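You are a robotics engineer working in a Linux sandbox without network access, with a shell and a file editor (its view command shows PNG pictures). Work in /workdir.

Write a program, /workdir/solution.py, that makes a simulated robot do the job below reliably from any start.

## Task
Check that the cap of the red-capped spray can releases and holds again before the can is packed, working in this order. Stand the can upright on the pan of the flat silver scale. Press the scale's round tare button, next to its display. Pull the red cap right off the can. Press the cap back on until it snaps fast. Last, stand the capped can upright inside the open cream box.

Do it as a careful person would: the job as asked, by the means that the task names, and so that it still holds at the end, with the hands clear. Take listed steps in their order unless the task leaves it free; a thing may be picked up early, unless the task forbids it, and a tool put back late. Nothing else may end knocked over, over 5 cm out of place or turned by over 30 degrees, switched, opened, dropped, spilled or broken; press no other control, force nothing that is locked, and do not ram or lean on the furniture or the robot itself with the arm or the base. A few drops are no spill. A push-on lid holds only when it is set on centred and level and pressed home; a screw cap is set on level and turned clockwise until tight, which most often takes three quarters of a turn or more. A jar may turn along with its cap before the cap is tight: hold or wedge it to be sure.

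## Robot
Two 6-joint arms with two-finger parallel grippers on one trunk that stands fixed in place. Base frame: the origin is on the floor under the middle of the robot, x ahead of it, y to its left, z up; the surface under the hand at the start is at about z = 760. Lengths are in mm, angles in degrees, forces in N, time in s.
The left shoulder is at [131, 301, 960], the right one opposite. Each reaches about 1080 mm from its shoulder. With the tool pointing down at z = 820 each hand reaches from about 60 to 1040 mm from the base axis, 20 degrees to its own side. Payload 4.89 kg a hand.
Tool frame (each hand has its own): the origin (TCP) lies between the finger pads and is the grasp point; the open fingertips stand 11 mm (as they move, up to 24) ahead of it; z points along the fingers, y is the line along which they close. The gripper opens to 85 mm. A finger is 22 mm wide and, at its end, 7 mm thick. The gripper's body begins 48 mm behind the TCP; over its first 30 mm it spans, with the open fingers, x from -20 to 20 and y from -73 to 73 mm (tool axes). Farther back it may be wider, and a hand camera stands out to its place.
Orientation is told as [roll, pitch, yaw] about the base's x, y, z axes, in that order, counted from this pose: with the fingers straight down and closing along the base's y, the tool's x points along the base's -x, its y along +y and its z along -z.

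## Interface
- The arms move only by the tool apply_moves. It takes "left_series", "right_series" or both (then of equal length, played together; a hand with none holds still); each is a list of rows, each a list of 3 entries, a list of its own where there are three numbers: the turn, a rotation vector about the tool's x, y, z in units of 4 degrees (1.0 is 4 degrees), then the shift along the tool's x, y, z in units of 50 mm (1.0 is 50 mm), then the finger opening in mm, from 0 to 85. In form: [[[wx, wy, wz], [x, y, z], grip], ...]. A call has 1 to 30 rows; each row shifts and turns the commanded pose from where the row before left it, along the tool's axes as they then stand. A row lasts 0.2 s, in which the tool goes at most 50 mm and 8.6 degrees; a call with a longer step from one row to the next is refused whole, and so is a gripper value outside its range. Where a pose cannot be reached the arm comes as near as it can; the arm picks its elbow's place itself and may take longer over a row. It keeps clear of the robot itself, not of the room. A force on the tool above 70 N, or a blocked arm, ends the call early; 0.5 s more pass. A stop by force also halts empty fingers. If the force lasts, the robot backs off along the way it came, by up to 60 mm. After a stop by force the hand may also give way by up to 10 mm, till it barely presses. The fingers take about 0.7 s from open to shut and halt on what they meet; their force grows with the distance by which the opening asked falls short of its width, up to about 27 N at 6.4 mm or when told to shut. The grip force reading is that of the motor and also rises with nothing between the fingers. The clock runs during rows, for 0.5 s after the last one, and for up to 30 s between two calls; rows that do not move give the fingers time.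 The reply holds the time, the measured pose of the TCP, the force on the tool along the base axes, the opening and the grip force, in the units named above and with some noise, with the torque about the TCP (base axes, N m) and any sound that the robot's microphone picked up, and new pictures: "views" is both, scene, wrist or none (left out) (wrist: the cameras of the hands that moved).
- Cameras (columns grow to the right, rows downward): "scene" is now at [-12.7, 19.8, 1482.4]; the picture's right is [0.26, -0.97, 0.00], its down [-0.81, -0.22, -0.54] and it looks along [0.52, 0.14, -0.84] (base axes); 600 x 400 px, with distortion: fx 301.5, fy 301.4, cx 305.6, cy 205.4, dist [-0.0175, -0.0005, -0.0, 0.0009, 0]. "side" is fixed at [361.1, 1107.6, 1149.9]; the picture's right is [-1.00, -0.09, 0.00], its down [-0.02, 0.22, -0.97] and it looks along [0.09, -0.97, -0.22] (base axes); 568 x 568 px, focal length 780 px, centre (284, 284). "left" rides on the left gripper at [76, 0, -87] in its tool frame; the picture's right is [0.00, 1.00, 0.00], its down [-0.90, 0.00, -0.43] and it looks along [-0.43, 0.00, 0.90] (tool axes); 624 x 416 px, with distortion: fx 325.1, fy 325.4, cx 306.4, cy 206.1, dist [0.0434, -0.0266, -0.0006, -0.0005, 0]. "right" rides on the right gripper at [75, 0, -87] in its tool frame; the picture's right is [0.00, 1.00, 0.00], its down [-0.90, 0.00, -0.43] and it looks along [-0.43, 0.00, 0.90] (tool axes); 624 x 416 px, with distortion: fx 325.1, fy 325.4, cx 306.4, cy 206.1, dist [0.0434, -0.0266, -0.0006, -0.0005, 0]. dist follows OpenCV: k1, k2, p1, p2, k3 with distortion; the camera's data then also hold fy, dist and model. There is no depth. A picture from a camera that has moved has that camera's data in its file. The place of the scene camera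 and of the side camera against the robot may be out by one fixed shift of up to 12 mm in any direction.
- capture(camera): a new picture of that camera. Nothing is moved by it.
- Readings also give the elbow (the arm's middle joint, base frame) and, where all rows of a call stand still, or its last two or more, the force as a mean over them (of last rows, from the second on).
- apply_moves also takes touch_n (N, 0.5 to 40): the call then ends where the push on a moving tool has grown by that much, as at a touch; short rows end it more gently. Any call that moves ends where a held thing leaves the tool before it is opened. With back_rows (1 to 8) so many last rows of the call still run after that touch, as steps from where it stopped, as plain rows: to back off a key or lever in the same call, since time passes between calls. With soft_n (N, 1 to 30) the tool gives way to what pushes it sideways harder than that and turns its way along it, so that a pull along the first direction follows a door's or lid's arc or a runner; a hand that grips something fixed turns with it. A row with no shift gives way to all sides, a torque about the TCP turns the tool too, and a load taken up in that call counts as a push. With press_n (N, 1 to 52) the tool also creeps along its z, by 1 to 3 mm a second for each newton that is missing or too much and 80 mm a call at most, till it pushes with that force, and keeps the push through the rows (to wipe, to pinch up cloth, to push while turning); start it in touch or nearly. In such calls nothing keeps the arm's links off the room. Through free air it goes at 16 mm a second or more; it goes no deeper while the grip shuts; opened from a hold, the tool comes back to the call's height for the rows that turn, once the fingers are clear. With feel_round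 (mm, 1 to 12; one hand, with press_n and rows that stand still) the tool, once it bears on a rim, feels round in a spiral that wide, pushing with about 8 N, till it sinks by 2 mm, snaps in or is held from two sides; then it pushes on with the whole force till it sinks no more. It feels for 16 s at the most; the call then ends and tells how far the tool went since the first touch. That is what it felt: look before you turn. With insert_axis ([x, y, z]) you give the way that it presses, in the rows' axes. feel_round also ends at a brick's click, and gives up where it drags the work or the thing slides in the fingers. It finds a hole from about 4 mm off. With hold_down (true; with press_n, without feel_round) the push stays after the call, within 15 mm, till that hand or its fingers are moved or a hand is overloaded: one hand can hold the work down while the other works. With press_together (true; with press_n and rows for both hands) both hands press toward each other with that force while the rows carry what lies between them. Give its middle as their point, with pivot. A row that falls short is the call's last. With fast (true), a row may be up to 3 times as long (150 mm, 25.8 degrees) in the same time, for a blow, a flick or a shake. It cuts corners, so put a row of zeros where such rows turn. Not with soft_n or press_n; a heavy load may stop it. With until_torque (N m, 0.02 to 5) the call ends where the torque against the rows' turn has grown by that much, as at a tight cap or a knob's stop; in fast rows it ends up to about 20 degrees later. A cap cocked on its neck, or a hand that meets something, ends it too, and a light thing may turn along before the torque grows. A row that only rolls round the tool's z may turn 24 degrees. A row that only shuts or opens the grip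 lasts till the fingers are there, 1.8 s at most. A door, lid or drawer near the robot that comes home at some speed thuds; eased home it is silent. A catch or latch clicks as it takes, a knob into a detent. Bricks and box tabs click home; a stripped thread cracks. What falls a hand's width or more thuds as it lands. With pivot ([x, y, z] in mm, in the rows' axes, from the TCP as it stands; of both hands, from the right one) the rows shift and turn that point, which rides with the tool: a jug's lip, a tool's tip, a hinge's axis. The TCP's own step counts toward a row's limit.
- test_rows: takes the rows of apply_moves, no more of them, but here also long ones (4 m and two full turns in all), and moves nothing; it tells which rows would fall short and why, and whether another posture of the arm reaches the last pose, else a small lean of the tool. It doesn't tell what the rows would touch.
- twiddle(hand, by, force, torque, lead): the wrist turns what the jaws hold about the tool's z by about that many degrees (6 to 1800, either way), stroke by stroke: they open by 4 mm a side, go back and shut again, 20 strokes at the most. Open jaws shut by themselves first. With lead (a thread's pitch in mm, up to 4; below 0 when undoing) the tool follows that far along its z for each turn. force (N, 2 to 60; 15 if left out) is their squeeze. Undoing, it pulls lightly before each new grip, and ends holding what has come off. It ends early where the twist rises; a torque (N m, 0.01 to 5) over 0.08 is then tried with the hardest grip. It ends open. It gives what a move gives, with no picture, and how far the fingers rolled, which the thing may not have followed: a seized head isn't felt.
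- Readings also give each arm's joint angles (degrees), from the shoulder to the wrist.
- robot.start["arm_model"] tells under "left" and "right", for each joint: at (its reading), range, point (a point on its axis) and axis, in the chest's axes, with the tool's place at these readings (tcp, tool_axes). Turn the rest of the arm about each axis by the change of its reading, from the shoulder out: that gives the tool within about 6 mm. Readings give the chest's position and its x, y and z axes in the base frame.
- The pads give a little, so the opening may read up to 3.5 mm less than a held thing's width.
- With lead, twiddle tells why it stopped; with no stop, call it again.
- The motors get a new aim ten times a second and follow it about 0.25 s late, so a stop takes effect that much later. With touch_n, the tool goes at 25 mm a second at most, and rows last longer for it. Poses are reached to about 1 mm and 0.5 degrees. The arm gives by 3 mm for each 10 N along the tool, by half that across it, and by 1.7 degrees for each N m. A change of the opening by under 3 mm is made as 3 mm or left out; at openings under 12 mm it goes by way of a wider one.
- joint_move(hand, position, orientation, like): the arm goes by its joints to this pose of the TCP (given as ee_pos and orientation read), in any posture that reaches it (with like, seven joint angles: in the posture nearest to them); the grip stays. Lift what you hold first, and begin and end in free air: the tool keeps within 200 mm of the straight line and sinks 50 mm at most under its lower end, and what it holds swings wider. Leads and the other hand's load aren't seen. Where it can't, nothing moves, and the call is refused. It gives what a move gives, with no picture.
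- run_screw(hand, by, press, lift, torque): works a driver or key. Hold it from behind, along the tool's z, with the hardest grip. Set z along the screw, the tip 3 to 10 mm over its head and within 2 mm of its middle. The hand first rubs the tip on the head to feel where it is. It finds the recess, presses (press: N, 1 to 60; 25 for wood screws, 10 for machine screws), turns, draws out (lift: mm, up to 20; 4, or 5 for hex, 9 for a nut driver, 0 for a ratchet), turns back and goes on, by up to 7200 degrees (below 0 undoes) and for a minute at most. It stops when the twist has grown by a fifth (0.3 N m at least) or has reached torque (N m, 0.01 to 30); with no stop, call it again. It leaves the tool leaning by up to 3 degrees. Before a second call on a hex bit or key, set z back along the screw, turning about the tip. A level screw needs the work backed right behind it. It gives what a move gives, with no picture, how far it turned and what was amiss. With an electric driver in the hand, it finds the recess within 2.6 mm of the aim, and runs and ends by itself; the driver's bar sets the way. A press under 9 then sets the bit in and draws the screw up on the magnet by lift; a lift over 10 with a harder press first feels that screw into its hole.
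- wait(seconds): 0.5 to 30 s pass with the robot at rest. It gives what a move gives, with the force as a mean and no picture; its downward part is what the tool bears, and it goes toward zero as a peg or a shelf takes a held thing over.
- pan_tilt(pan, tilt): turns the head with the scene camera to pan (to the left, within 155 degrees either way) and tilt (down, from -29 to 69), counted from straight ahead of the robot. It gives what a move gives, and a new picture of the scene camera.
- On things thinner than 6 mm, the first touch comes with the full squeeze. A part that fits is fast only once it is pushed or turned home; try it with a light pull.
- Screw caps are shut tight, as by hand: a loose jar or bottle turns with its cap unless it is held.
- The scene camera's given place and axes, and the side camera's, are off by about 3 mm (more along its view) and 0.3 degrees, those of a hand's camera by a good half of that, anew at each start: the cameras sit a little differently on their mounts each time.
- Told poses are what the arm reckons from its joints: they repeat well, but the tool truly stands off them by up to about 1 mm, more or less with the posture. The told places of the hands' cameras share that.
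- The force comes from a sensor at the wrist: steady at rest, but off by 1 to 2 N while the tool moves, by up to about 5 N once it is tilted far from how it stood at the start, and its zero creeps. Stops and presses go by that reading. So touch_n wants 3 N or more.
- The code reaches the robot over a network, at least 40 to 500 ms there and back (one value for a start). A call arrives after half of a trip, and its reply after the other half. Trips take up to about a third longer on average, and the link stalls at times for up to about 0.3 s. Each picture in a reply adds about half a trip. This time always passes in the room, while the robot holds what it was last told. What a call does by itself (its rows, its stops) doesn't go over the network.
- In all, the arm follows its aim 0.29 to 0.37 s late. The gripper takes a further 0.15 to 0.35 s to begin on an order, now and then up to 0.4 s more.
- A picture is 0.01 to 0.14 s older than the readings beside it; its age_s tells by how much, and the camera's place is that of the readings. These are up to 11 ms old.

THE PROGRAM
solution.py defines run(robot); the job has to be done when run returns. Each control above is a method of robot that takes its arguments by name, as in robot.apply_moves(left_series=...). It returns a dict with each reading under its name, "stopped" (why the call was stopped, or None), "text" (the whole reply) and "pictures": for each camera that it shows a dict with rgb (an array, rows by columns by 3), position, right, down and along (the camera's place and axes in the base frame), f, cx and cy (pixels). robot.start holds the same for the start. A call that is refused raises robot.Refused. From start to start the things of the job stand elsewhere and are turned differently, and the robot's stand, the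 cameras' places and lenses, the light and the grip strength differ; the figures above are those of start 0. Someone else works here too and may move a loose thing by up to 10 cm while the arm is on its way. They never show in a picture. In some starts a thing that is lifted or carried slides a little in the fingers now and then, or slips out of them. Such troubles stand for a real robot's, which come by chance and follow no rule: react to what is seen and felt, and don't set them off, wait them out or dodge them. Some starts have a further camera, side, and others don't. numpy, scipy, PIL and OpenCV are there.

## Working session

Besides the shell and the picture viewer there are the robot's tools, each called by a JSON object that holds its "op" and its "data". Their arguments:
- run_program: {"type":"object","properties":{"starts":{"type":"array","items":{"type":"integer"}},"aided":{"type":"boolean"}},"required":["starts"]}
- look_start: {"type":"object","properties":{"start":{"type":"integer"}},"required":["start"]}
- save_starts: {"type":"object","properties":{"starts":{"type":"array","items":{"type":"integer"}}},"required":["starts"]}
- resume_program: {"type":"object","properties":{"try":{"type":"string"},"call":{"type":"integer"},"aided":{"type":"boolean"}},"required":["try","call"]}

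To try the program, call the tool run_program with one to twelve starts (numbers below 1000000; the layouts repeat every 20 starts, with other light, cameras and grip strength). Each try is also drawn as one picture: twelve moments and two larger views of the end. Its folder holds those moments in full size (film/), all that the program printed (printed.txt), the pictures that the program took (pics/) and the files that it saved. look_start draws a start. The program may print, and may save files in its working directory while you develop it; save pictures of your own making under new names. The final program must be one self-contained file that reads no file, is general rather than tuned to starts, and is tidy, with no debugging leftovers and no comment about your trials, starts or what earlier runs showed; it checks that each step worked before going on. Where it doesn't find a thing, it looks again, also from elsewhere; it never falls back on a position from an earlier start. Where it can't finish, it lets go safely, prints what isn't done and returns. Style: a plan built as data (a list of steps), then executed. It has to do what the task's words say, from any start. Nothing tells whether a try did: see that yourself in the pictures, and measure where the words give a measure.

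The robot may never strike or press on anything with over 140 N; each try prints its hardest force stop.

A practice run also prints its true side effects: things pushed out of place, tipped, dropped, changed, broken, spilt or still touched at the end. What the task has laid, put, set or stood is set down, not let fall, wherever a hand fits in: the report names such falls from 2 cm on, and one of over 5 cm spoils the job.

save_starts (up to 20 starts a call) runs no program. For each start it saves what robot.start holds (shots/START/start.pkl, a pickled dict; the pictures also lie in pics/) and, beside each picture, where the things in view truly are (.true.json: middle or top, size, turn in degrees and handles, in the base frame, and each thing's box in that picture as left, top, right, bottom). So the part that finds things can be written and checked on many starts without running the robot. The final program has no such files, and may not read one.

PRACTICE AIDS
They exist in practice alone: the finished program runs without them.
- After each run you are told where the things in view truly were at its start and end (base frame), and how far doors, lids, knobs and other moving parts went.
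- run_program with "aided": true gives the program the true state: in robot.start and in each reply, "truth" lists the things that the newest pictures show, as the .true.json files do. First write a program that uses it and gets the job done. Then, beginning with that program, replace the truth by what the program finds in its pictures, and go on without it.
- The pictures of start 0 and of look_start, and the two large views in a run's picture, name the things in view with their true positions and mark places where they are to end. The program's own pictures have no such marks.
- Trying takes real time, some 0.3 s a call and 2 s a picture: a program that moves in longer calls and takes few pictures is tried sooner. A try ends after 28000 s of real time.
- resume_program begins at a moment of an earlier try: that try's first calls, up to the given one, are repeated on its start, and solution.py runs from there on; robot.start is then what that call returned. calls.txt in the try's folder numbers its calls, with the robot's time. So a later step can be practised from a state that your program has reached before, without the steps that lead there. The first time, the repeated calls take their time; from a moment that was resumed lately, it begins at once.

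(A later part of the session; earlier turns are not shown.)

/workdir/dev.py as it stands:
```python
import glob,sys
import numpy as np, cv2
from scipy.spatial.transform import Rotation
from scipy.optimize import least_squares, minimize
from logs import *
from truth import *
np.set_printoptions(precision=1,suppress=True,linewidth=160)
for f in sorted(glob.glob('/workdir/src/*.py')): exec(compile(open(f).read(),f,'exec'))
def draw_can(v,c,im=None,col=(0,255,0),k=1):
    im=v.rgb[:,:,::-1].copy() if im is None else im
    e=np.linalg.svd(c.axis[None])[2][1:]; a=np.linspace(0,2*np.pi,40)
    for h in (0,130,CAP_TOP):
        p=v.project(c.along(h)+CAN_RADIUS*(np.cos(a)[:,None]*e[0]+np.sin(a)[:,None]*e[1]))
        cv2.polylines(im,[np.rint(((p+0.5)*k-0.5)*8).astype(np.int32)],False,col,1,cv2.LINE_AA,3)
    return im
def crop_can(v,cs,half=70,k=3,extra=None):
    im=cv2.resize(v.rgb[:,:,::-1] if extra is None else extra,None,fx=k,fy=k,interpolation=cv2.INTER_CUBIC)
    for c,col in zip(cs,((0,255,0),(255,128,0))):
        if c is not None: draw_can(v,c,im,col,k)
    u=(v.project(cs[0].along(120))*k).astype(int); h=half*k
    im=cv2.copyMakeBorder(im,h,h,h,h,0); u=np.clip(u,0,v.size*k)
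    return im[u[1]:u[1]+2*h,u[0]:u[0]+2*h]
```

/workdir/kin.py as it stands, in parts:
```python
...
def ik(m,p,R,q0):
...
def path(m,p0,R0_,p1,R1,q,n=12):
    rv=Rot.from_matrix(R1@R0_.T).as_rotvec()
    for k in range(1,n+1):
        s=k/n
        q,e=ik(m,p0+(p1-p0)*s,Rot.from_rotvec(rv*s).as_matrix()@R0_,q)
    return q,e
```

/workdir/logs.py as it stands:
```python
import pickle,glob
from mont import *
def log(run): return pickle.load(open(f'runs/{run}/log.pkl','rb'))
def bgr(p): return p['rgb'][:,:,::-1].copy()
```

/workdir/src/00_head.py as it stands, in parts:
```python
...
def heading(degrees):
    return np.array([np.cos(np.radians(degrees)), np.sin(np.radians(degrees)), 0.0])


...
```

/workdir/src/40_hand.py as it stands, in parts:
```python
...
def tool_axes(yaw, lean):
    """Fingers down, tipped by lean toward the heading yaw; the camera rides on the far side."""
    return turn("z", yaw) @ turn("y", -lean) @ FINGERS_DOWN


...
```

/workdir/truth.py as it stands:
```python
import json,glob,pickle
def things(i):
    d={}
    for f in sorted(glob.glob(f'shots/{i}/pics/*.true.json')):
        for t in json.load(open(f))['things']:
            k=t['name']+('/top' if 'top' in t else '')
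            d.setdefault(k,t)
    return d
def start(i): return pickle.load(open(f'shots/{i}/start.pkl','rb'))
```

```bash
cd /workdir && ls runs/003_start1 runs/003_start1/pics | head -60 && cat runs/003_start1/calls.txt | head -30 && cut -c1-220 runs/003_start1/printed.txt | head -20 && cut -c1-220 runs/003_start0/printed.txt
```

```text
runs/003_start1:
calls.txt
film
film.png
log.pkl
pics
printed.txt
solution.py

runs/003_start1/pics:
000_left.json
000_left.png
000_right.json
000_right.png
000_scene.json
000_scene.png
000_side.json
000_side.png
001_right.json
001_right.png
003_left.json
003_left.png
003_scene.json
003_scene.png
004_left.json
004_left.png
005_left.json
005_left.png
010_left.json
010_left.png
012_left.json
012_left.png
020_left.json
020_left.png
022_left.json
022_left.png
026_left.json
026_left.png
029_left.json
029_left.png
033_left.json
033_left.png
037_right.json
037_right.png
040_right.json
040_right.png
041_left.json
041_left.png
055_right.json
055_right.png
056_left.json
056_left.png
059_left.json
059_left.png
061_left.json
061_left.png
079_left.json
079_left.png
081_left.json
081_left.png
1 1.4 s apply_moves
2 4.1 s apply_moves
3 5.5 s apply_moves
4 8.7 s apply_moves
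5 10.0 s apply_moves
6 11.1 s apply_moves
7 12.5 s apply_moves
8 14.6 s apply_moves
9 16.6 s apply_moves
10 18.7 s apply_moves
11 25.6 s apply_moves
12 32.4 s apply_moves
13 36.4 s apply_moves
14 38.2 s apply_moves
15 39.6 s apply_moves
16 41.9 s apply_moves
17 43.5 s apply_moves
18 44.6 s apply_moves
19 46.4 s apply_moves
20 47.6 s apply_moves
21 49.9 s wait
22 50.0 s capture
23 51.7 s apply_moves
24 55.5 s apply_moves
25 57.1 s apply_moves
26 59.2 s apply_moves
27 61.6 s apply_moves
28 66.0 s apply_moves
29 67.7 s apply_moves
30 71.2 s apply_moves
look box r t1.4 [571.9, -167.8, 1200.0] F [-0.9, 0.0, -0.4] gap 85.2 0.0  | can [305.0, -101.0, 841.0] 0 lid [305.0, -101.0, 913.0] 0 box [552.0, -168.0] 6.0
 r t4.1 [449.0, -519.4, 1149.5] F [0.1, 0.6, -0.2] gap 85.2 0.0  | can [305.0, -101.0, 841.0] 0 lid [305.0, -101.0, 913.0] 0 box [552.0, -168.0] 6.0
look scale l t5.5 [527.8, 320.2, 1020.1] F [0.4, -0.1, 0.1] gap 85.2 0.0  | can [305.0, -101.0, 841.0] 0 lid [305.0, -101.0, 913.0] 0 box [552.0, -168.0] 6.0
look can l t8.7 [304.1, -101.1, 1060.1] F [0.4, 1.2, 0.7] gap 85.2 0.0  | can [305.0, -101.0, 841.0] 0 lid [305.0, -101.0, 913.0] 0 box [552.0, -168.0] 6.0
look can2 l t10.0 [305.2, -100.4, 979.4] F [-0.5, 0.3, 0.7] gap 85.2 0.0  | can [305.0, -101.0, 841.0] 0 lid [305.0, -101.0, 913.0] 0 box [552.0, -168.0] 6.0
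 l t11.1 [305.1, -100.2, 979.4] F [-0.4, 0.0, 0.8] gap 85.2 0.2  | can [305.0, -101.0, 841.0] 0 lid [305.0, -101.0, 913.0] 0 box [552.0, -168.0] 6.0
down l t12.5 [305.0, -100.8, 907.2] F [0.2, -0.6, -0.1] gap 85.2 0.1  | can [305.0, -101.0, 841.0] 0 lid [305.0, -101.0, 913.0] 0 box [552.0, -168.0] 6.0
shut l t14.6 [304.9, -100.7, 907.6] F [0.9, -0.4, 0.5] gap 65.2 25.4  | can [305.0, -101.0, 841.0] 0 lid [305.0, -101.0, 913.0] 0 box [552.0, -168.0] 6.0
lift l t16.6 [305.0, -100.6, 949.7] F [0.3, 0.7, -3.2] gap 65.2 25.3  | can [305.0, -101.0, 883.0] 0 lid [305.0, -101.0, 955.0] 0 box [552.0, -168.0] 6.0
carry l t18.7 [381.5, 50.7, 949.8] F [-0.7, -0.1, -0.2] gap 0.0 21.0 stopped in row 6 (left hand): the held thing left the tool; the commanded pose is now the  | can [379.0, 13.0, 803.0] 83 lid [411.0, 77.0, 812.0] 83 bo
touch l t36.4 [521.5, 322.4, 911.3] F [-0.7, 0.7, 0.6] gap 0.0 20.9  | can [360.0, 24.0, 793.0] 90 lid [394.0, 88.0, 793.0] 90 box [552.0, -168.0] 6.0
open l t38.2 [521.4, 322.4, 911.3] F [-0.6, 0.8, 0.7] gap 84.8 0.1  | can [360.0, 24.0, 793.0] 90 lid [394.0, 88.0, 793.0] 90 box [552.0, -168.0] 6.0
placed l t39.6 [521.8, 322.2, 1016.0] F [0.1, 0.6, 0.1] gap 84.8 0.0  | can [360.0, 24.0, 793.0] 90 lid [394.0, 88.0, 793.0] 90 box [552.0, -168.0] 6.0
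 l t41.9 [417.4, 267.5, 1016.2] F [0.2, 1.7, -0.2] gap 0.0 20.8  | can [360.0, 24.0, 793.0] 90 lid [394.0, 88.0, 793.0] 90 box [552.0, -168.0] 6.0
over btn l t43.5 [417.3, 267.8, 846.0] F [-0.1, -0.1, 0.1] gap 0.0 21.0  | can [360.0, 24.0, 793.0] 90 lid [394.0, 88.0, 793.0] 90 box [552.0, -168.0] 6.0
 l t44.6 [417.5, 267.5, 811.5] F [0.5, 0.6, 0.4] gap 0.0 21.3  | can [360.0, 24.0, 793.0] 90 lid [394.0, 88.0, 793.0] 90 box [552.0, -168.0] 6.0
press l t46.4 [417.8, 267.6, 802.6] F [-1.1, -0.4, 4.0] gap 0.0 15.7 stopped in row 6 (left hand): the force on the tool changed by as much as was asked; the c heard: click | can [360.0, 24.0, 793.0] 90 lid [394.0, 88.0,
after btn l t47.6 [413.7, 265.0, 849.0] F [0.1, 0.4, -0.1] gap 0.0 21.5  | can [360.0, 24.0, 793.0] 90 lid [394.0, 88.0, 793.0] 90 box [552.0, -168.0] 6.0
up l t51.7 [413.6, 264.9, 1019.4] F [-0.4, 0.4, -0.5] gap 85.2 0.2  | can [360.0, 24.0, 793.0] 90 lid [394.0, 88.0, 793.0] 90 box [552.0, -168.0] 6.0
 l t55.5 [393.3, 148.6, 1009.6] F [1.6, 2.3, 2.7] gap 85.2 0.2  | can [360.0, 24.0, 793.0] 90 lid [394.0, 88.0, 793.0] 90 box [552.0, -168.0] 6.0
look box r t1.7 [591.0, -221.7, 1199.8] F [0.0, -0.8, -0.2] gap 85.2 0.1  | can [307.0, 282.0, 841.0] 0 lid [307.0, 282.0, 913.0] 0 box [571.0, -222.0] 172.0
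 r t4.7 [450.0, -519.4, 1150.2] F [0.0, -0.5, 0.4] gap 85.2 0.2  | can [307.0, 282.0, 841.0] 0 lid [307.0, 282.0, 913.0] 0 box [571.0, -222.0] 172.0
look scale l t7.0 [527.6, 319.4, 1020.2] F [0.0, -0.1, 0.1] gap 85.2 0.1  | can [307.0, 282.0, 841.0] 0 lid [307.0, 282.0, 913.0] 0 box [571.0, -222.0] 172.0
look can l t9.7 [307.0, 282.0, 1060.2] F [0.8, 0.1, -0.2] gap 85.2 0.0  | can [307.0, 282.0, 841.0] 0 lid [307.0, 282.0, 913.0] 0 box [571.0, -222.0] 172.0
look can2 l t11.4 [307.1, 282.0, 980.1] F [0.0, 0.0, -0.1] gap 85.2 0.0  | can [307.0, 282.0, 841.0] 0 lid [307.0, 282.0, 913.0] 0 box [571.0, -222.0] 172.0
 l t12.9 [307.1, 282.0, 980.1] F [-0.1, -0.1, -0.2] gap 85.2 0.1  | can [307.0, 282.0, 841.0] 0 lid [307.0, 282.0, 913.0] 0 box [571.0, -222.0] 172.0
down l t14.7 [307.2, 281.8, 908.4] F [0.3, 0.3, -0.4] gap 85.2 0.1  | can [307.0, 282.0, 841.0] 0 lid [307.0, 282.0, 913.0] 0 box [571.0, -222.0] 172.0
shut l t17.2 [307.1, 281.7, 908.7] F [0.2, -0.1, -0.2] gap 65.2 26.0  | can [307.0, 282.0, 841.0] 0 lid [307.0, 282.0, 913.0] 0 box [571.0, -222.0] 172.0
lift l t19.6 [306.8, 281.9, 950.4] F [0.1, -0.6, -3.2] gap 65.2 26.7  | can [307.0, 282.0, 882.0] 0 lid [307.0, 282.0, 955.0] 0 box [571.0, -222.0] 172.0
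carry l t23.1 [517.9, 320.3, 950.3] F [0.3, -0.2, -3.4] gap 65.2 26.5  | can [518.0, 320.0, 883.0] 0 lid [518.0, 321.0, 955.0] 0 box [571.0, -222.0] 172.0
touch l t26.0 [518.5, 320.1, 926.5] F [0.6, -0.6, -2.1] gap 65.2 27.2 stopped in row 9 (left hand): the force on the tool changed by as much as was asked; the c | can [519.0, 320.0, 859.0] 0 lid [519.0, 321.0, 931.0] 0 b
open l t27.7 [517.6, 319.8, 926.4] F [0.5, 0.0, 0.2] gap 85.2 0.0  | can [518.0, 320.0, 859.0] 0 lid [518.0, 320.0, 931.0] 0 box [571.0, -222.0] 172.0
placed l t29.4 [517.7, 319.9, 1019.8] F [0.2, -0.1, -0.3] gap 85.2 0.0  | can [518.0, 320.0, 859.0] 0 lid [518.0, 320.0, 931.0] 0 box [571.0, -222.0] 172.0
 l t32.0 [413.8, 264.9, 1020.5] F [0.7, -0.4, 0.0] gap 0.0 21.6  | can [518.0, 320.0, 859.0] 0 lid [518.0, 320.0, 931.0] 0 box [571.0, -222.0] 172.0
over btn l t33.9 [412.6, 265.4, 850.1] F [0.6, -0.1, -0.5] gap 0.0 21.6  | can [518.0, 320.0, 859.0] 0 lid [518.0, 320.0, 931.0] 0 box [571.0, -222.0] 172.0
 l t35.4 [412.8, 265.1, 815.3] F [0.8, 0.0, 0.3] gap 0.0 20.7  | can [518.0, 320.0, 859.0] 0 lid [518.0, 320.0, 931.0] 0 box [571.0, -222.0] 172.0
press l t37.8 [413.5, 265.2, 802.9] F [-0.9, -0.3, 3.2] gap 0.0 16.4 stopped in row 7 (left hand): the force on the tool changed by as much as was asked; the c heard: click | can [518.0, 320.0, 859.0] 0 lid [518.0, 320.0
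after btn l t39.3 [413.1, 265.3, 848.6] F [0.8, -0.2, -0.2] gap 0.0 21.4  | can [518.0, 320.0, 859.0] 0 lid [518.0, 320.0, 931.0] 0 box [571.0, -222.0] 172.0
up l t44.5 [412.8, 264.0, 1019.0] F [0.4, -0.1, -0.5] gap 85.2 0.0  | can [518.0, 320.0, 859.0] 0 lid [518.0, 320.0, 931.0] 0 box [571.0, -222.0] 172.0
 l t48.5 [550.9, 444.8, 1011.4] F [0.4, -1.0, -1.1] gap 85.2 0.2  | can [518.0, 320.0, 859.0] 0 lid [518.0, 320.0, 931.0] 0 box [571.0, -222.0] 172.0
side l t50.3 [550.7, 445.2, 871.2] F [1.2, -0.6, -1.5] gap 84.8 0.0  | can [518.0, 320.0, 859.0] 0 lid [518.0, 320.0, 931.0] 0 box [571.0, -222.0] 172.0
 l t52.9 [517.6, 319.8, 859.4] F [1.2, -0.7, -1.6] gap 84.8 0.1  | can [518.0, 320.0, 859.0] 0 lid [518.0, 320.0, 931.0] 0 box [571.0, -222.0] 172.0
shut l t55.4 [517.7, 320.1, 859.4] F [1.4, -0.2, -1.6] gap 65.2 27.0  | can [518.0, 320.0, 859.0] 0 lid [518.0, 320.0, 931.0] 0 box [571.0, -222.0] 172.0
over cap r t61.2 [519.2, 320.2, 1031.9] F [-1.0, -0.7, -0.3] gap 85.2 0.1  | can [518.0, 320.0, 859.0] 0 lid [518.0, 320.0, 931.0] 0 box [571.0, -222.0] 172.0
down r t64.3 [517.8, 321.2, 931.0] F [-0.3, -1.0, 0.4] gap 85.2 0.0  | can [518.0, 320.0, 859.0] 0 lid [518.0, 320.0, 931.0] 0 box [571.0, -222.0] 172.0
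shut r t66.8 [518.0, 321.0, 931.2] F [-0.1, -0.8, 1.1] gap 66.0 26.7  | can [518.0, 320.0, 859.0] 0 lid [518.0, 320.0, 931.0] 0 box [571.0, -222.0] 172.0
pull r t69.5 [518.3, 321.1, 931.9] F [-0.7, -1.9, -5.4] gap 66.0 26.6  | can [518.0, 320.0, 859.0] 0 lid [518.0, 320.0, 931.0] 0 box [571.0, -222.0] 172.0
pull r t71.2 [518.4, 321.3, 933.0] F [-0.4, -1.9, -12.3] gap 66.0 26.4  | can [518.0, 320.0, 860.0] 0 lid [518.0, 320.0, 933.0] 0 box [571.0, -222.0] 172.0
pull r t73.0 [518.1, 320.5, 940.4] F [-0.8, -0.8, 0.4] gap 66.0 26.5  heard: pop | can [518.0, 320.0, 859.0] 0 lid [518.0, 319.0, 940.0] 0 box [571.0, -222.0] 172.0
off r t75.2 [518.0, 321.0, 995.8] F [-0.5, -0.2, -0.6] gap 66.0 27.0  | can [518.0, 320.0, 859.0] 0 lid [518.0, 320.0, 995.0] 0 box [571.0, -222.0] 172.0
back r t78.4 [518.3, 321.1, 942.7] F [-0.6, -0.4, 0.5] gap 66.0 26.9  | can [518.0, 320.0, 859.0] 0 lid [518.0, 320.0, 942.0] 0 box [571.0, -222.0] 172.0
on r t81.2 [518.4, 321.0, 932.2] F [-0.6, -0.3, 3.3] gap 66.0 26.7  | can [518.0, 320.0, 859.0] 0 lid [518.0, 320.0, 932.0] 0 box [571.0, -222.0] 172.0
push r t83.6 [518.3, 321.1, 932.1] F [-1.9, -1.5, 8.9] gap 66.0 26.1  | can [518.0, 320.0, 859.0] 0 lid [518.0, 320.0, 932.0] 0 box [571.0, -222.0] 172.0
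push r t85.4 [518.5, 321.3, 932.1] F [-1.1, -1.0, 12.4] gap 66.0 26.6  | can [518.0, 320.0, 859.0] 0 lid [518.0, 320.0, 932.0] 0 box [571.0, -222.0] 172.0
push r t87.0 [518.6, 321.1, 932.0] F [-2.4, -0.7, 17.4] gap 66.0 26.4  | can [518.0, 320.0, 859.0] 0 lid [518.0, 320.0, 932.0] 0 box [571.0, -222.0] 172.0
push r t88.7 [518.3, 321.3, 929.4] F [-0.9, -1.1, 18.2] gap 66.0 26.3  | can [518.0, 320.0, 859.0] 0 lid [518.0, 320.0, 932.0] 0 box [571.0, -222.0] 172.0
push r t90.5 [518.5, 321.4, 928.8] F [-2.9, -0.7, 21.4] gap 66.0 26.5  | can [518.0, 320.0, 859.0] 0 lid [518.0, 320.0, 932.0] 0 box [571.0, -222.0] 172.0
push r t92.2 [518.4, 321.4, 921.6] F [0.6, -2.5, 14.6] gap 66.0 27.3  | can [518.0, 320.0, 859.0] 0 lid [518.0, 320.0, 932.0] 0 box [571.0, -222.0] 172.0
push r t94.0 [518.4, 321.3, 921.5] F [-4.1, -1.4, 18.6] gap 66.0 26.7  | can [518.0, 320.0, 859.0] 0 lid [518.0, 320.0, 932.0] 0 box [571.0, -222.0] 172.0
push r t95.7 [518.4, 321.4, 921.4] F [-4.2, -4.4, 23.5] gap 66.0 26.8  | can [518.0, 320.0, 859.0] 0 lid [518.0, 320.0, 932.0] 0 box [571.0, -222.0] 172.0
push r t97.4 [518.4, 321.4, 921.3] F [-3.7, -1.8, 27.9] gap 66.0 26.5  | can [518.0, 320.0, 859.0] 0 lid [518.0, 320.0, 932.0] 0 box [571.0, -222.0] 172.0
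push r t99.1 [518.2, 321.5, 920.3] F [-4.9, -2.7, 33.1] gap 66.0 26.4  heard: snap | can [518.0, 320.0, 859.0] 0 lid [518.0, 320.0, 931.0] 0 box [571.0, -222.0] 172.0
relax r t102.2 [518.6, 321.5, 924.3] F [-0.8, 0.4, -21.2] gap 66.0 26.8  | can [518.0, 320.0, 863.0] 0 lid [518.0, 320.0, 935.0] 0 box [571.0, -222.0] 172.0
 l t106.3 [518.1, 319.9, 867.0] F [1.3, -0.6, -1.3] gap 85.2 0.1  | can [518.0, 319.0, 869.0] 0 lid [518.0, 320.0, 941.0] 0 box [571.0, -222.0] 172.0
side2 l t108.4 [550.7, 445.1, 870.9] F [1.0, -1.0, -1.2] gap 85.2 0.1  | can [518.0, 320.0, 869.0] 0 lid [518.0, 320.0, 941.0] 0 box [571.0, -222.0] 172.0
lift r t110.7 [518.0, 320.2, 951.1] F [-1.3, -0.9, -2.5] gap 66.0 26.6  | can [517.0, 319.0, 889.0] 0 lid [517.0, 319.0, 961.0] 0 box [571.0, -222.0] 172.0
raise r t113.9 [544.4, 220.6, 1127.0] F [-1.0, -0.3, -2.7] gap 66.0 27.1  | can [544.0, 219.0, 1065.0] 0 lid [544.0, 219.0, 1137.0] 0 box [571.0, -222.0] 172.0
over box r t118.6 [571.1, -221.0, 1126.0] F [-0.8, -0.7, -2.9] gap 66.0 27.1  | can [571.0, -223.0, 1064.0] 0 lid [571.0, -223.0, 1136.0] 0 box [571.0, -222.0] 172.0
 r t120.3 [571.1, -221.0, 1126.0] F [-0.9, -0.8, -2.8] gap 66.0 27.0  | can [571.0, -223.0, 1064.0] 0 lid [571.0, -223.0, 1136.0] 0 box [571.0, -222.0] 172.0
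in box r t123.1 [570.8, -221.0, 946.3] F [-1.5, -0.1, -1.5] gap 66.0 27.0  | can [571.0, -223.0, 885.0] 0 lid [571.0, -223.0, 957.0] 0 box [571.0, -222.0] 172.0
touch r t126.4 [571.1, -220.0, 906.4] F [-1.0, -0.8, -2.3] gap 66.0 26.7  | can [571.0, -222.0, 844.0] 0 lid [571.0, -222.0, 917.0] 0 box [571.0, -222.0] 172.0
open r t128.1 [571.1, -220.1, 906.5] F [-1.5, -0.5, 1.2] gap 85.2 0.2  | can [571.0, -223.0, 844.0] 0 lid [571.0, -223.0, 916.0] 0 box [571.0, -222.0] 172.0
packed r t130.2 [570.4, -220.4, 1101.2] F [-1.3, -0.3, 0.7] gap 85.2 0.0  | can [571.0, -223.0, 844.0] 0 lid [571.0, -223.0, 916.0] 0 box [571.0, -222.0] 172.0
```

View /workdir/start0/pics/000_scene.png

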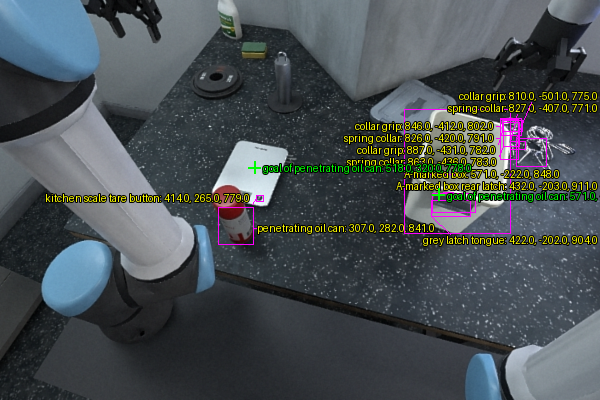

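```bash
cd /workdir && cat > t_reach.py <<'E'
from dev import *
import kin
s=start(0); m=s['arm_model']['right']; print(np.array(m['point'])+s['chest position'], m['range'])
q0=s['right_joint angles']
base=np.array(m['point'][0])+s['chest position']
for lean in (0,12):
  for z in (790,930,1030,1080,1130,1200):
    q=q0; p0=np.array(s['right_ee_pos']); 
    q,e=kin.path(m,p0,tool_axes(0,0),at(base+600*heading(55),z),tool_axes(55,lean),q,5)
    for d in range(600,1000,10):
        q,e=kin.ik(m,at(base+d*heading(55),z),tool_axes(55,lean),q)
        if e>0.5: break
    print(lean,z,d-10)
for i in range(20):
    s=start(i); print(i,s['left_ee_pos'],s['left_orientation'],s['right_ee_pos'],s['right_orientation'],s['chest position'],s['head pan, tilt'],list(s['pictures']))
E
python3 t_reach.py; grep -h -o "stopped in.*" runs/003_start5/printed.txt | head -3
```

```text
[[  59.8 -420.   959.9]
 [  58.8 -282.   959.9]
 [  58.8 -282.   959.9]
 [ 166.2 -412.3 1371.3]
 [ 553.4 -409.5 1310. ]
 [ 552.5 -282.5 1310. ]
 [ 652.4 -281.8 1209.8]] [[-170.0, 170.0], [-95.0, 112.0], [0.0, 0.0], [2.0, 164.0], [-66.0, 273.0], [-170.0, 170.0], [-175.0, 175.0]]
0 790 920
0 930 890
0 1030 860
0 1080 840
0 1130 810
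0 1200 770
12 790 970
12 930 950
12 1030 920
12 1080 900
12 1130 870
12 1200 830
0 [567.1, 565.4, 1113.0] [0.0, 0.1, 0.0] [652.4, -282.0, 1067.9] [0.0, 0.1, 0.0] [-0.2, -0.0, 959.9] [15.1, 57.5] ['scene', 'right', 'left', 'side']
1 [524.9, 197.2, 1071.4] [0.0, 0.1, 0.0] [536.9, -160.0, 1113.2] [0.1, -0.1, 0.0] [-0.1, 0.0, 959.9] [-3.3, 65.6] ['scene', 'right', 'left', 'side']
2 [539.7, 154.5, 1073.1] [0.0, 0.0, 0.1] [596.4, -208.9, 1060.5] [0.0, 0.0, 0.0] [-0.0, -0.0, 960.0] [-12.3, 49.4] ['scene', 'right', 'left', 'side']
3 [465.0, 422.7, 1160.6] [0.0, 0.0, -0.1] [559.5, -24.8, 1080.5] [0.0, 0.1, 0.0] [0.1, -0.0, 960.0] [-10.5, 51.0] ['scene', 'right', 'left', 'side']
4 [572.6, 424.6, 1063.8] [0.0, 0.1, 0.1] [471.0, -57.8, 1157.6] [0.0, 0.0, 0.0] [0.0, -0.1, 959.9] [5.9, 51.4] ['scene', 'right', 'left', 'side']
5 [613.4, 423.2, 1095.6] [-0.1, -0.1, 0.2] [537.6, -158.0, 1114.7] [0.1, -0.1, 0.0] [0.1, -0.1, 959.8] [7.0, 43.3] ['scene', 'right', 'left', 'side']
6 [556.7, 65.7, 1072.5] [0.0, 0.0, 0.0] [522.1, -386.5, 1121.6] [-0.2, -0.1, 0.0] [0.1, -0.1, 960.0] [-8.3, 54.6] ['scene', 'right', 'left', 'side']
7 [574.8, 314.7, 1147.7] [0.0, -0.1, 0.0] [583.9, -234.3, 1161.8] [0.0, 0.0, 0.0] [0.1, -0.2, 959.9] [-9.2, 58.2] ['scene', 'right', 'left', 'side']
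8 [519.3, 291.9, 1074.3] [0.0, 0.1, 0.0] [545.2, -130.7, 1124.5] [-0.1, 0.0, 0.0] [0.1, -0.1, 960.1] [-7.6, 52.7] ['scene', 'right', 'left', 'side']
9 [608.6, 257.8, 1096.3] [0.0, 0.0, 0.0] [617.9, -200.6, 1091.2] [0.0, 0.0, 0.0] [-0.0, 0.2, 959.8] [-17.7, 54.5] ['scene', 'right', 'left', 'side']
10 [540.8, 148.8, 1114.3] [0.1, 0.1, 0.0] [616.7, -426.2, 1131.4] [0.0, -0.2, 0.0] [0.2, 0.0, 960.0] [-16.1, 57.6] ['scene', 'right', 'left', 'side']
11 [518.0, 214.2, 1156.7] [0.0, 0.0, 0.0] [601.9, -253.2, 1119.6] [0.0, 0.0, 0.0] [0.1, 0.0, 960.1] [8.6, 51.0] ['scene', 'right', 'left', 'side']
12 [471.1, 53.7, 1124.2] [0.0, 0.0, 0.0] [555.9, -304.8, 1126.5] [0.0, 0.0, 0.0] [-0.1, 0.0, 960.1] [-25.0, 54.7] ['scene', 'right', 'left', 'side']
13 [469.8, 70.9, 1137.4] [0.0, 0.0, 0.1] [571.7, -371.0, 1081.5] [-0.2, -0.1, 0.0] [0.0, 0.2, 959.9] [-13.2, 56.3] ['scene', 'right', 'left', 'side']
14 [616.3, 236.0, 1072.0] [0.0, 0.0, 0.0] [523.5, -199.6, 1121.2] [0.1, 0.0, 0.0] [0.0, -0.0, 960.0] [4.3, 50.2] ['scene', 'right', 'left', 'side']
15 [506.1, 241.0, 1093.6] [0.0, 0.0, 0.0] [621.8, -285.5, 1079.8] [0.0, 0.0, 0.0] [-0.1, 0.0, 960.0] [-3.8, 45.7] ['scene', 'right', 'left', 'side']
16 [571.5, 531.1, 1053.0] [0.0, 0.0, 0.0] [474.8, 0.4, 1134.3] [0.0, -0.1, -0.1] [0.1, 0.2, 959.9] [16.2, 58.8] ['scene', 'right', 'left', 'side']
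17 [517.9, 215.0, 1086.2] [0.0, 0.0, 0.0] [534.4, -168.9, 1122.0] [0.1, -0.1, 0.0] [0.1, -0.0, 960.0] [-1.9, 60.6] ['scene', 'right', 'left', 'side']
18 [464.3, 97.3, 1155.7] [0.0, 0.0, 0.0] [626.2, -353.7, 1141.2] [0.0, 0.0, -0.1] [-0.2, 0.0, 960.0] [-15.8, 61.2] ['scene', 'right', 'left', 'side']
19 [531.8, 177.6, 1065.9] [-0.1, 0.1, 0.2] [589.8, -347.3, 1162.5] [0.0, -0.1, 0.0] [0.0, 0.1, 960.0] [-18.1, 56.6] ['scene', 'right', 'left', 'side']
stopped in row 6 (left hand): the held thing left the tool; the commanded pose is now the  | can [574.0, 220.0, 811.0] 90 lid [576.0, 292.0, 811.0] 90 box [520.0, -194.0] 69.0
stopped in row 7 (left hand): the force on the tool changed by as much as was asked; the c heard: click | can [588.0, 220.0, 811.0] 90 lid [590.0, 292.0, 811.0] 90 box [520.0, -194.0] 69.0
```

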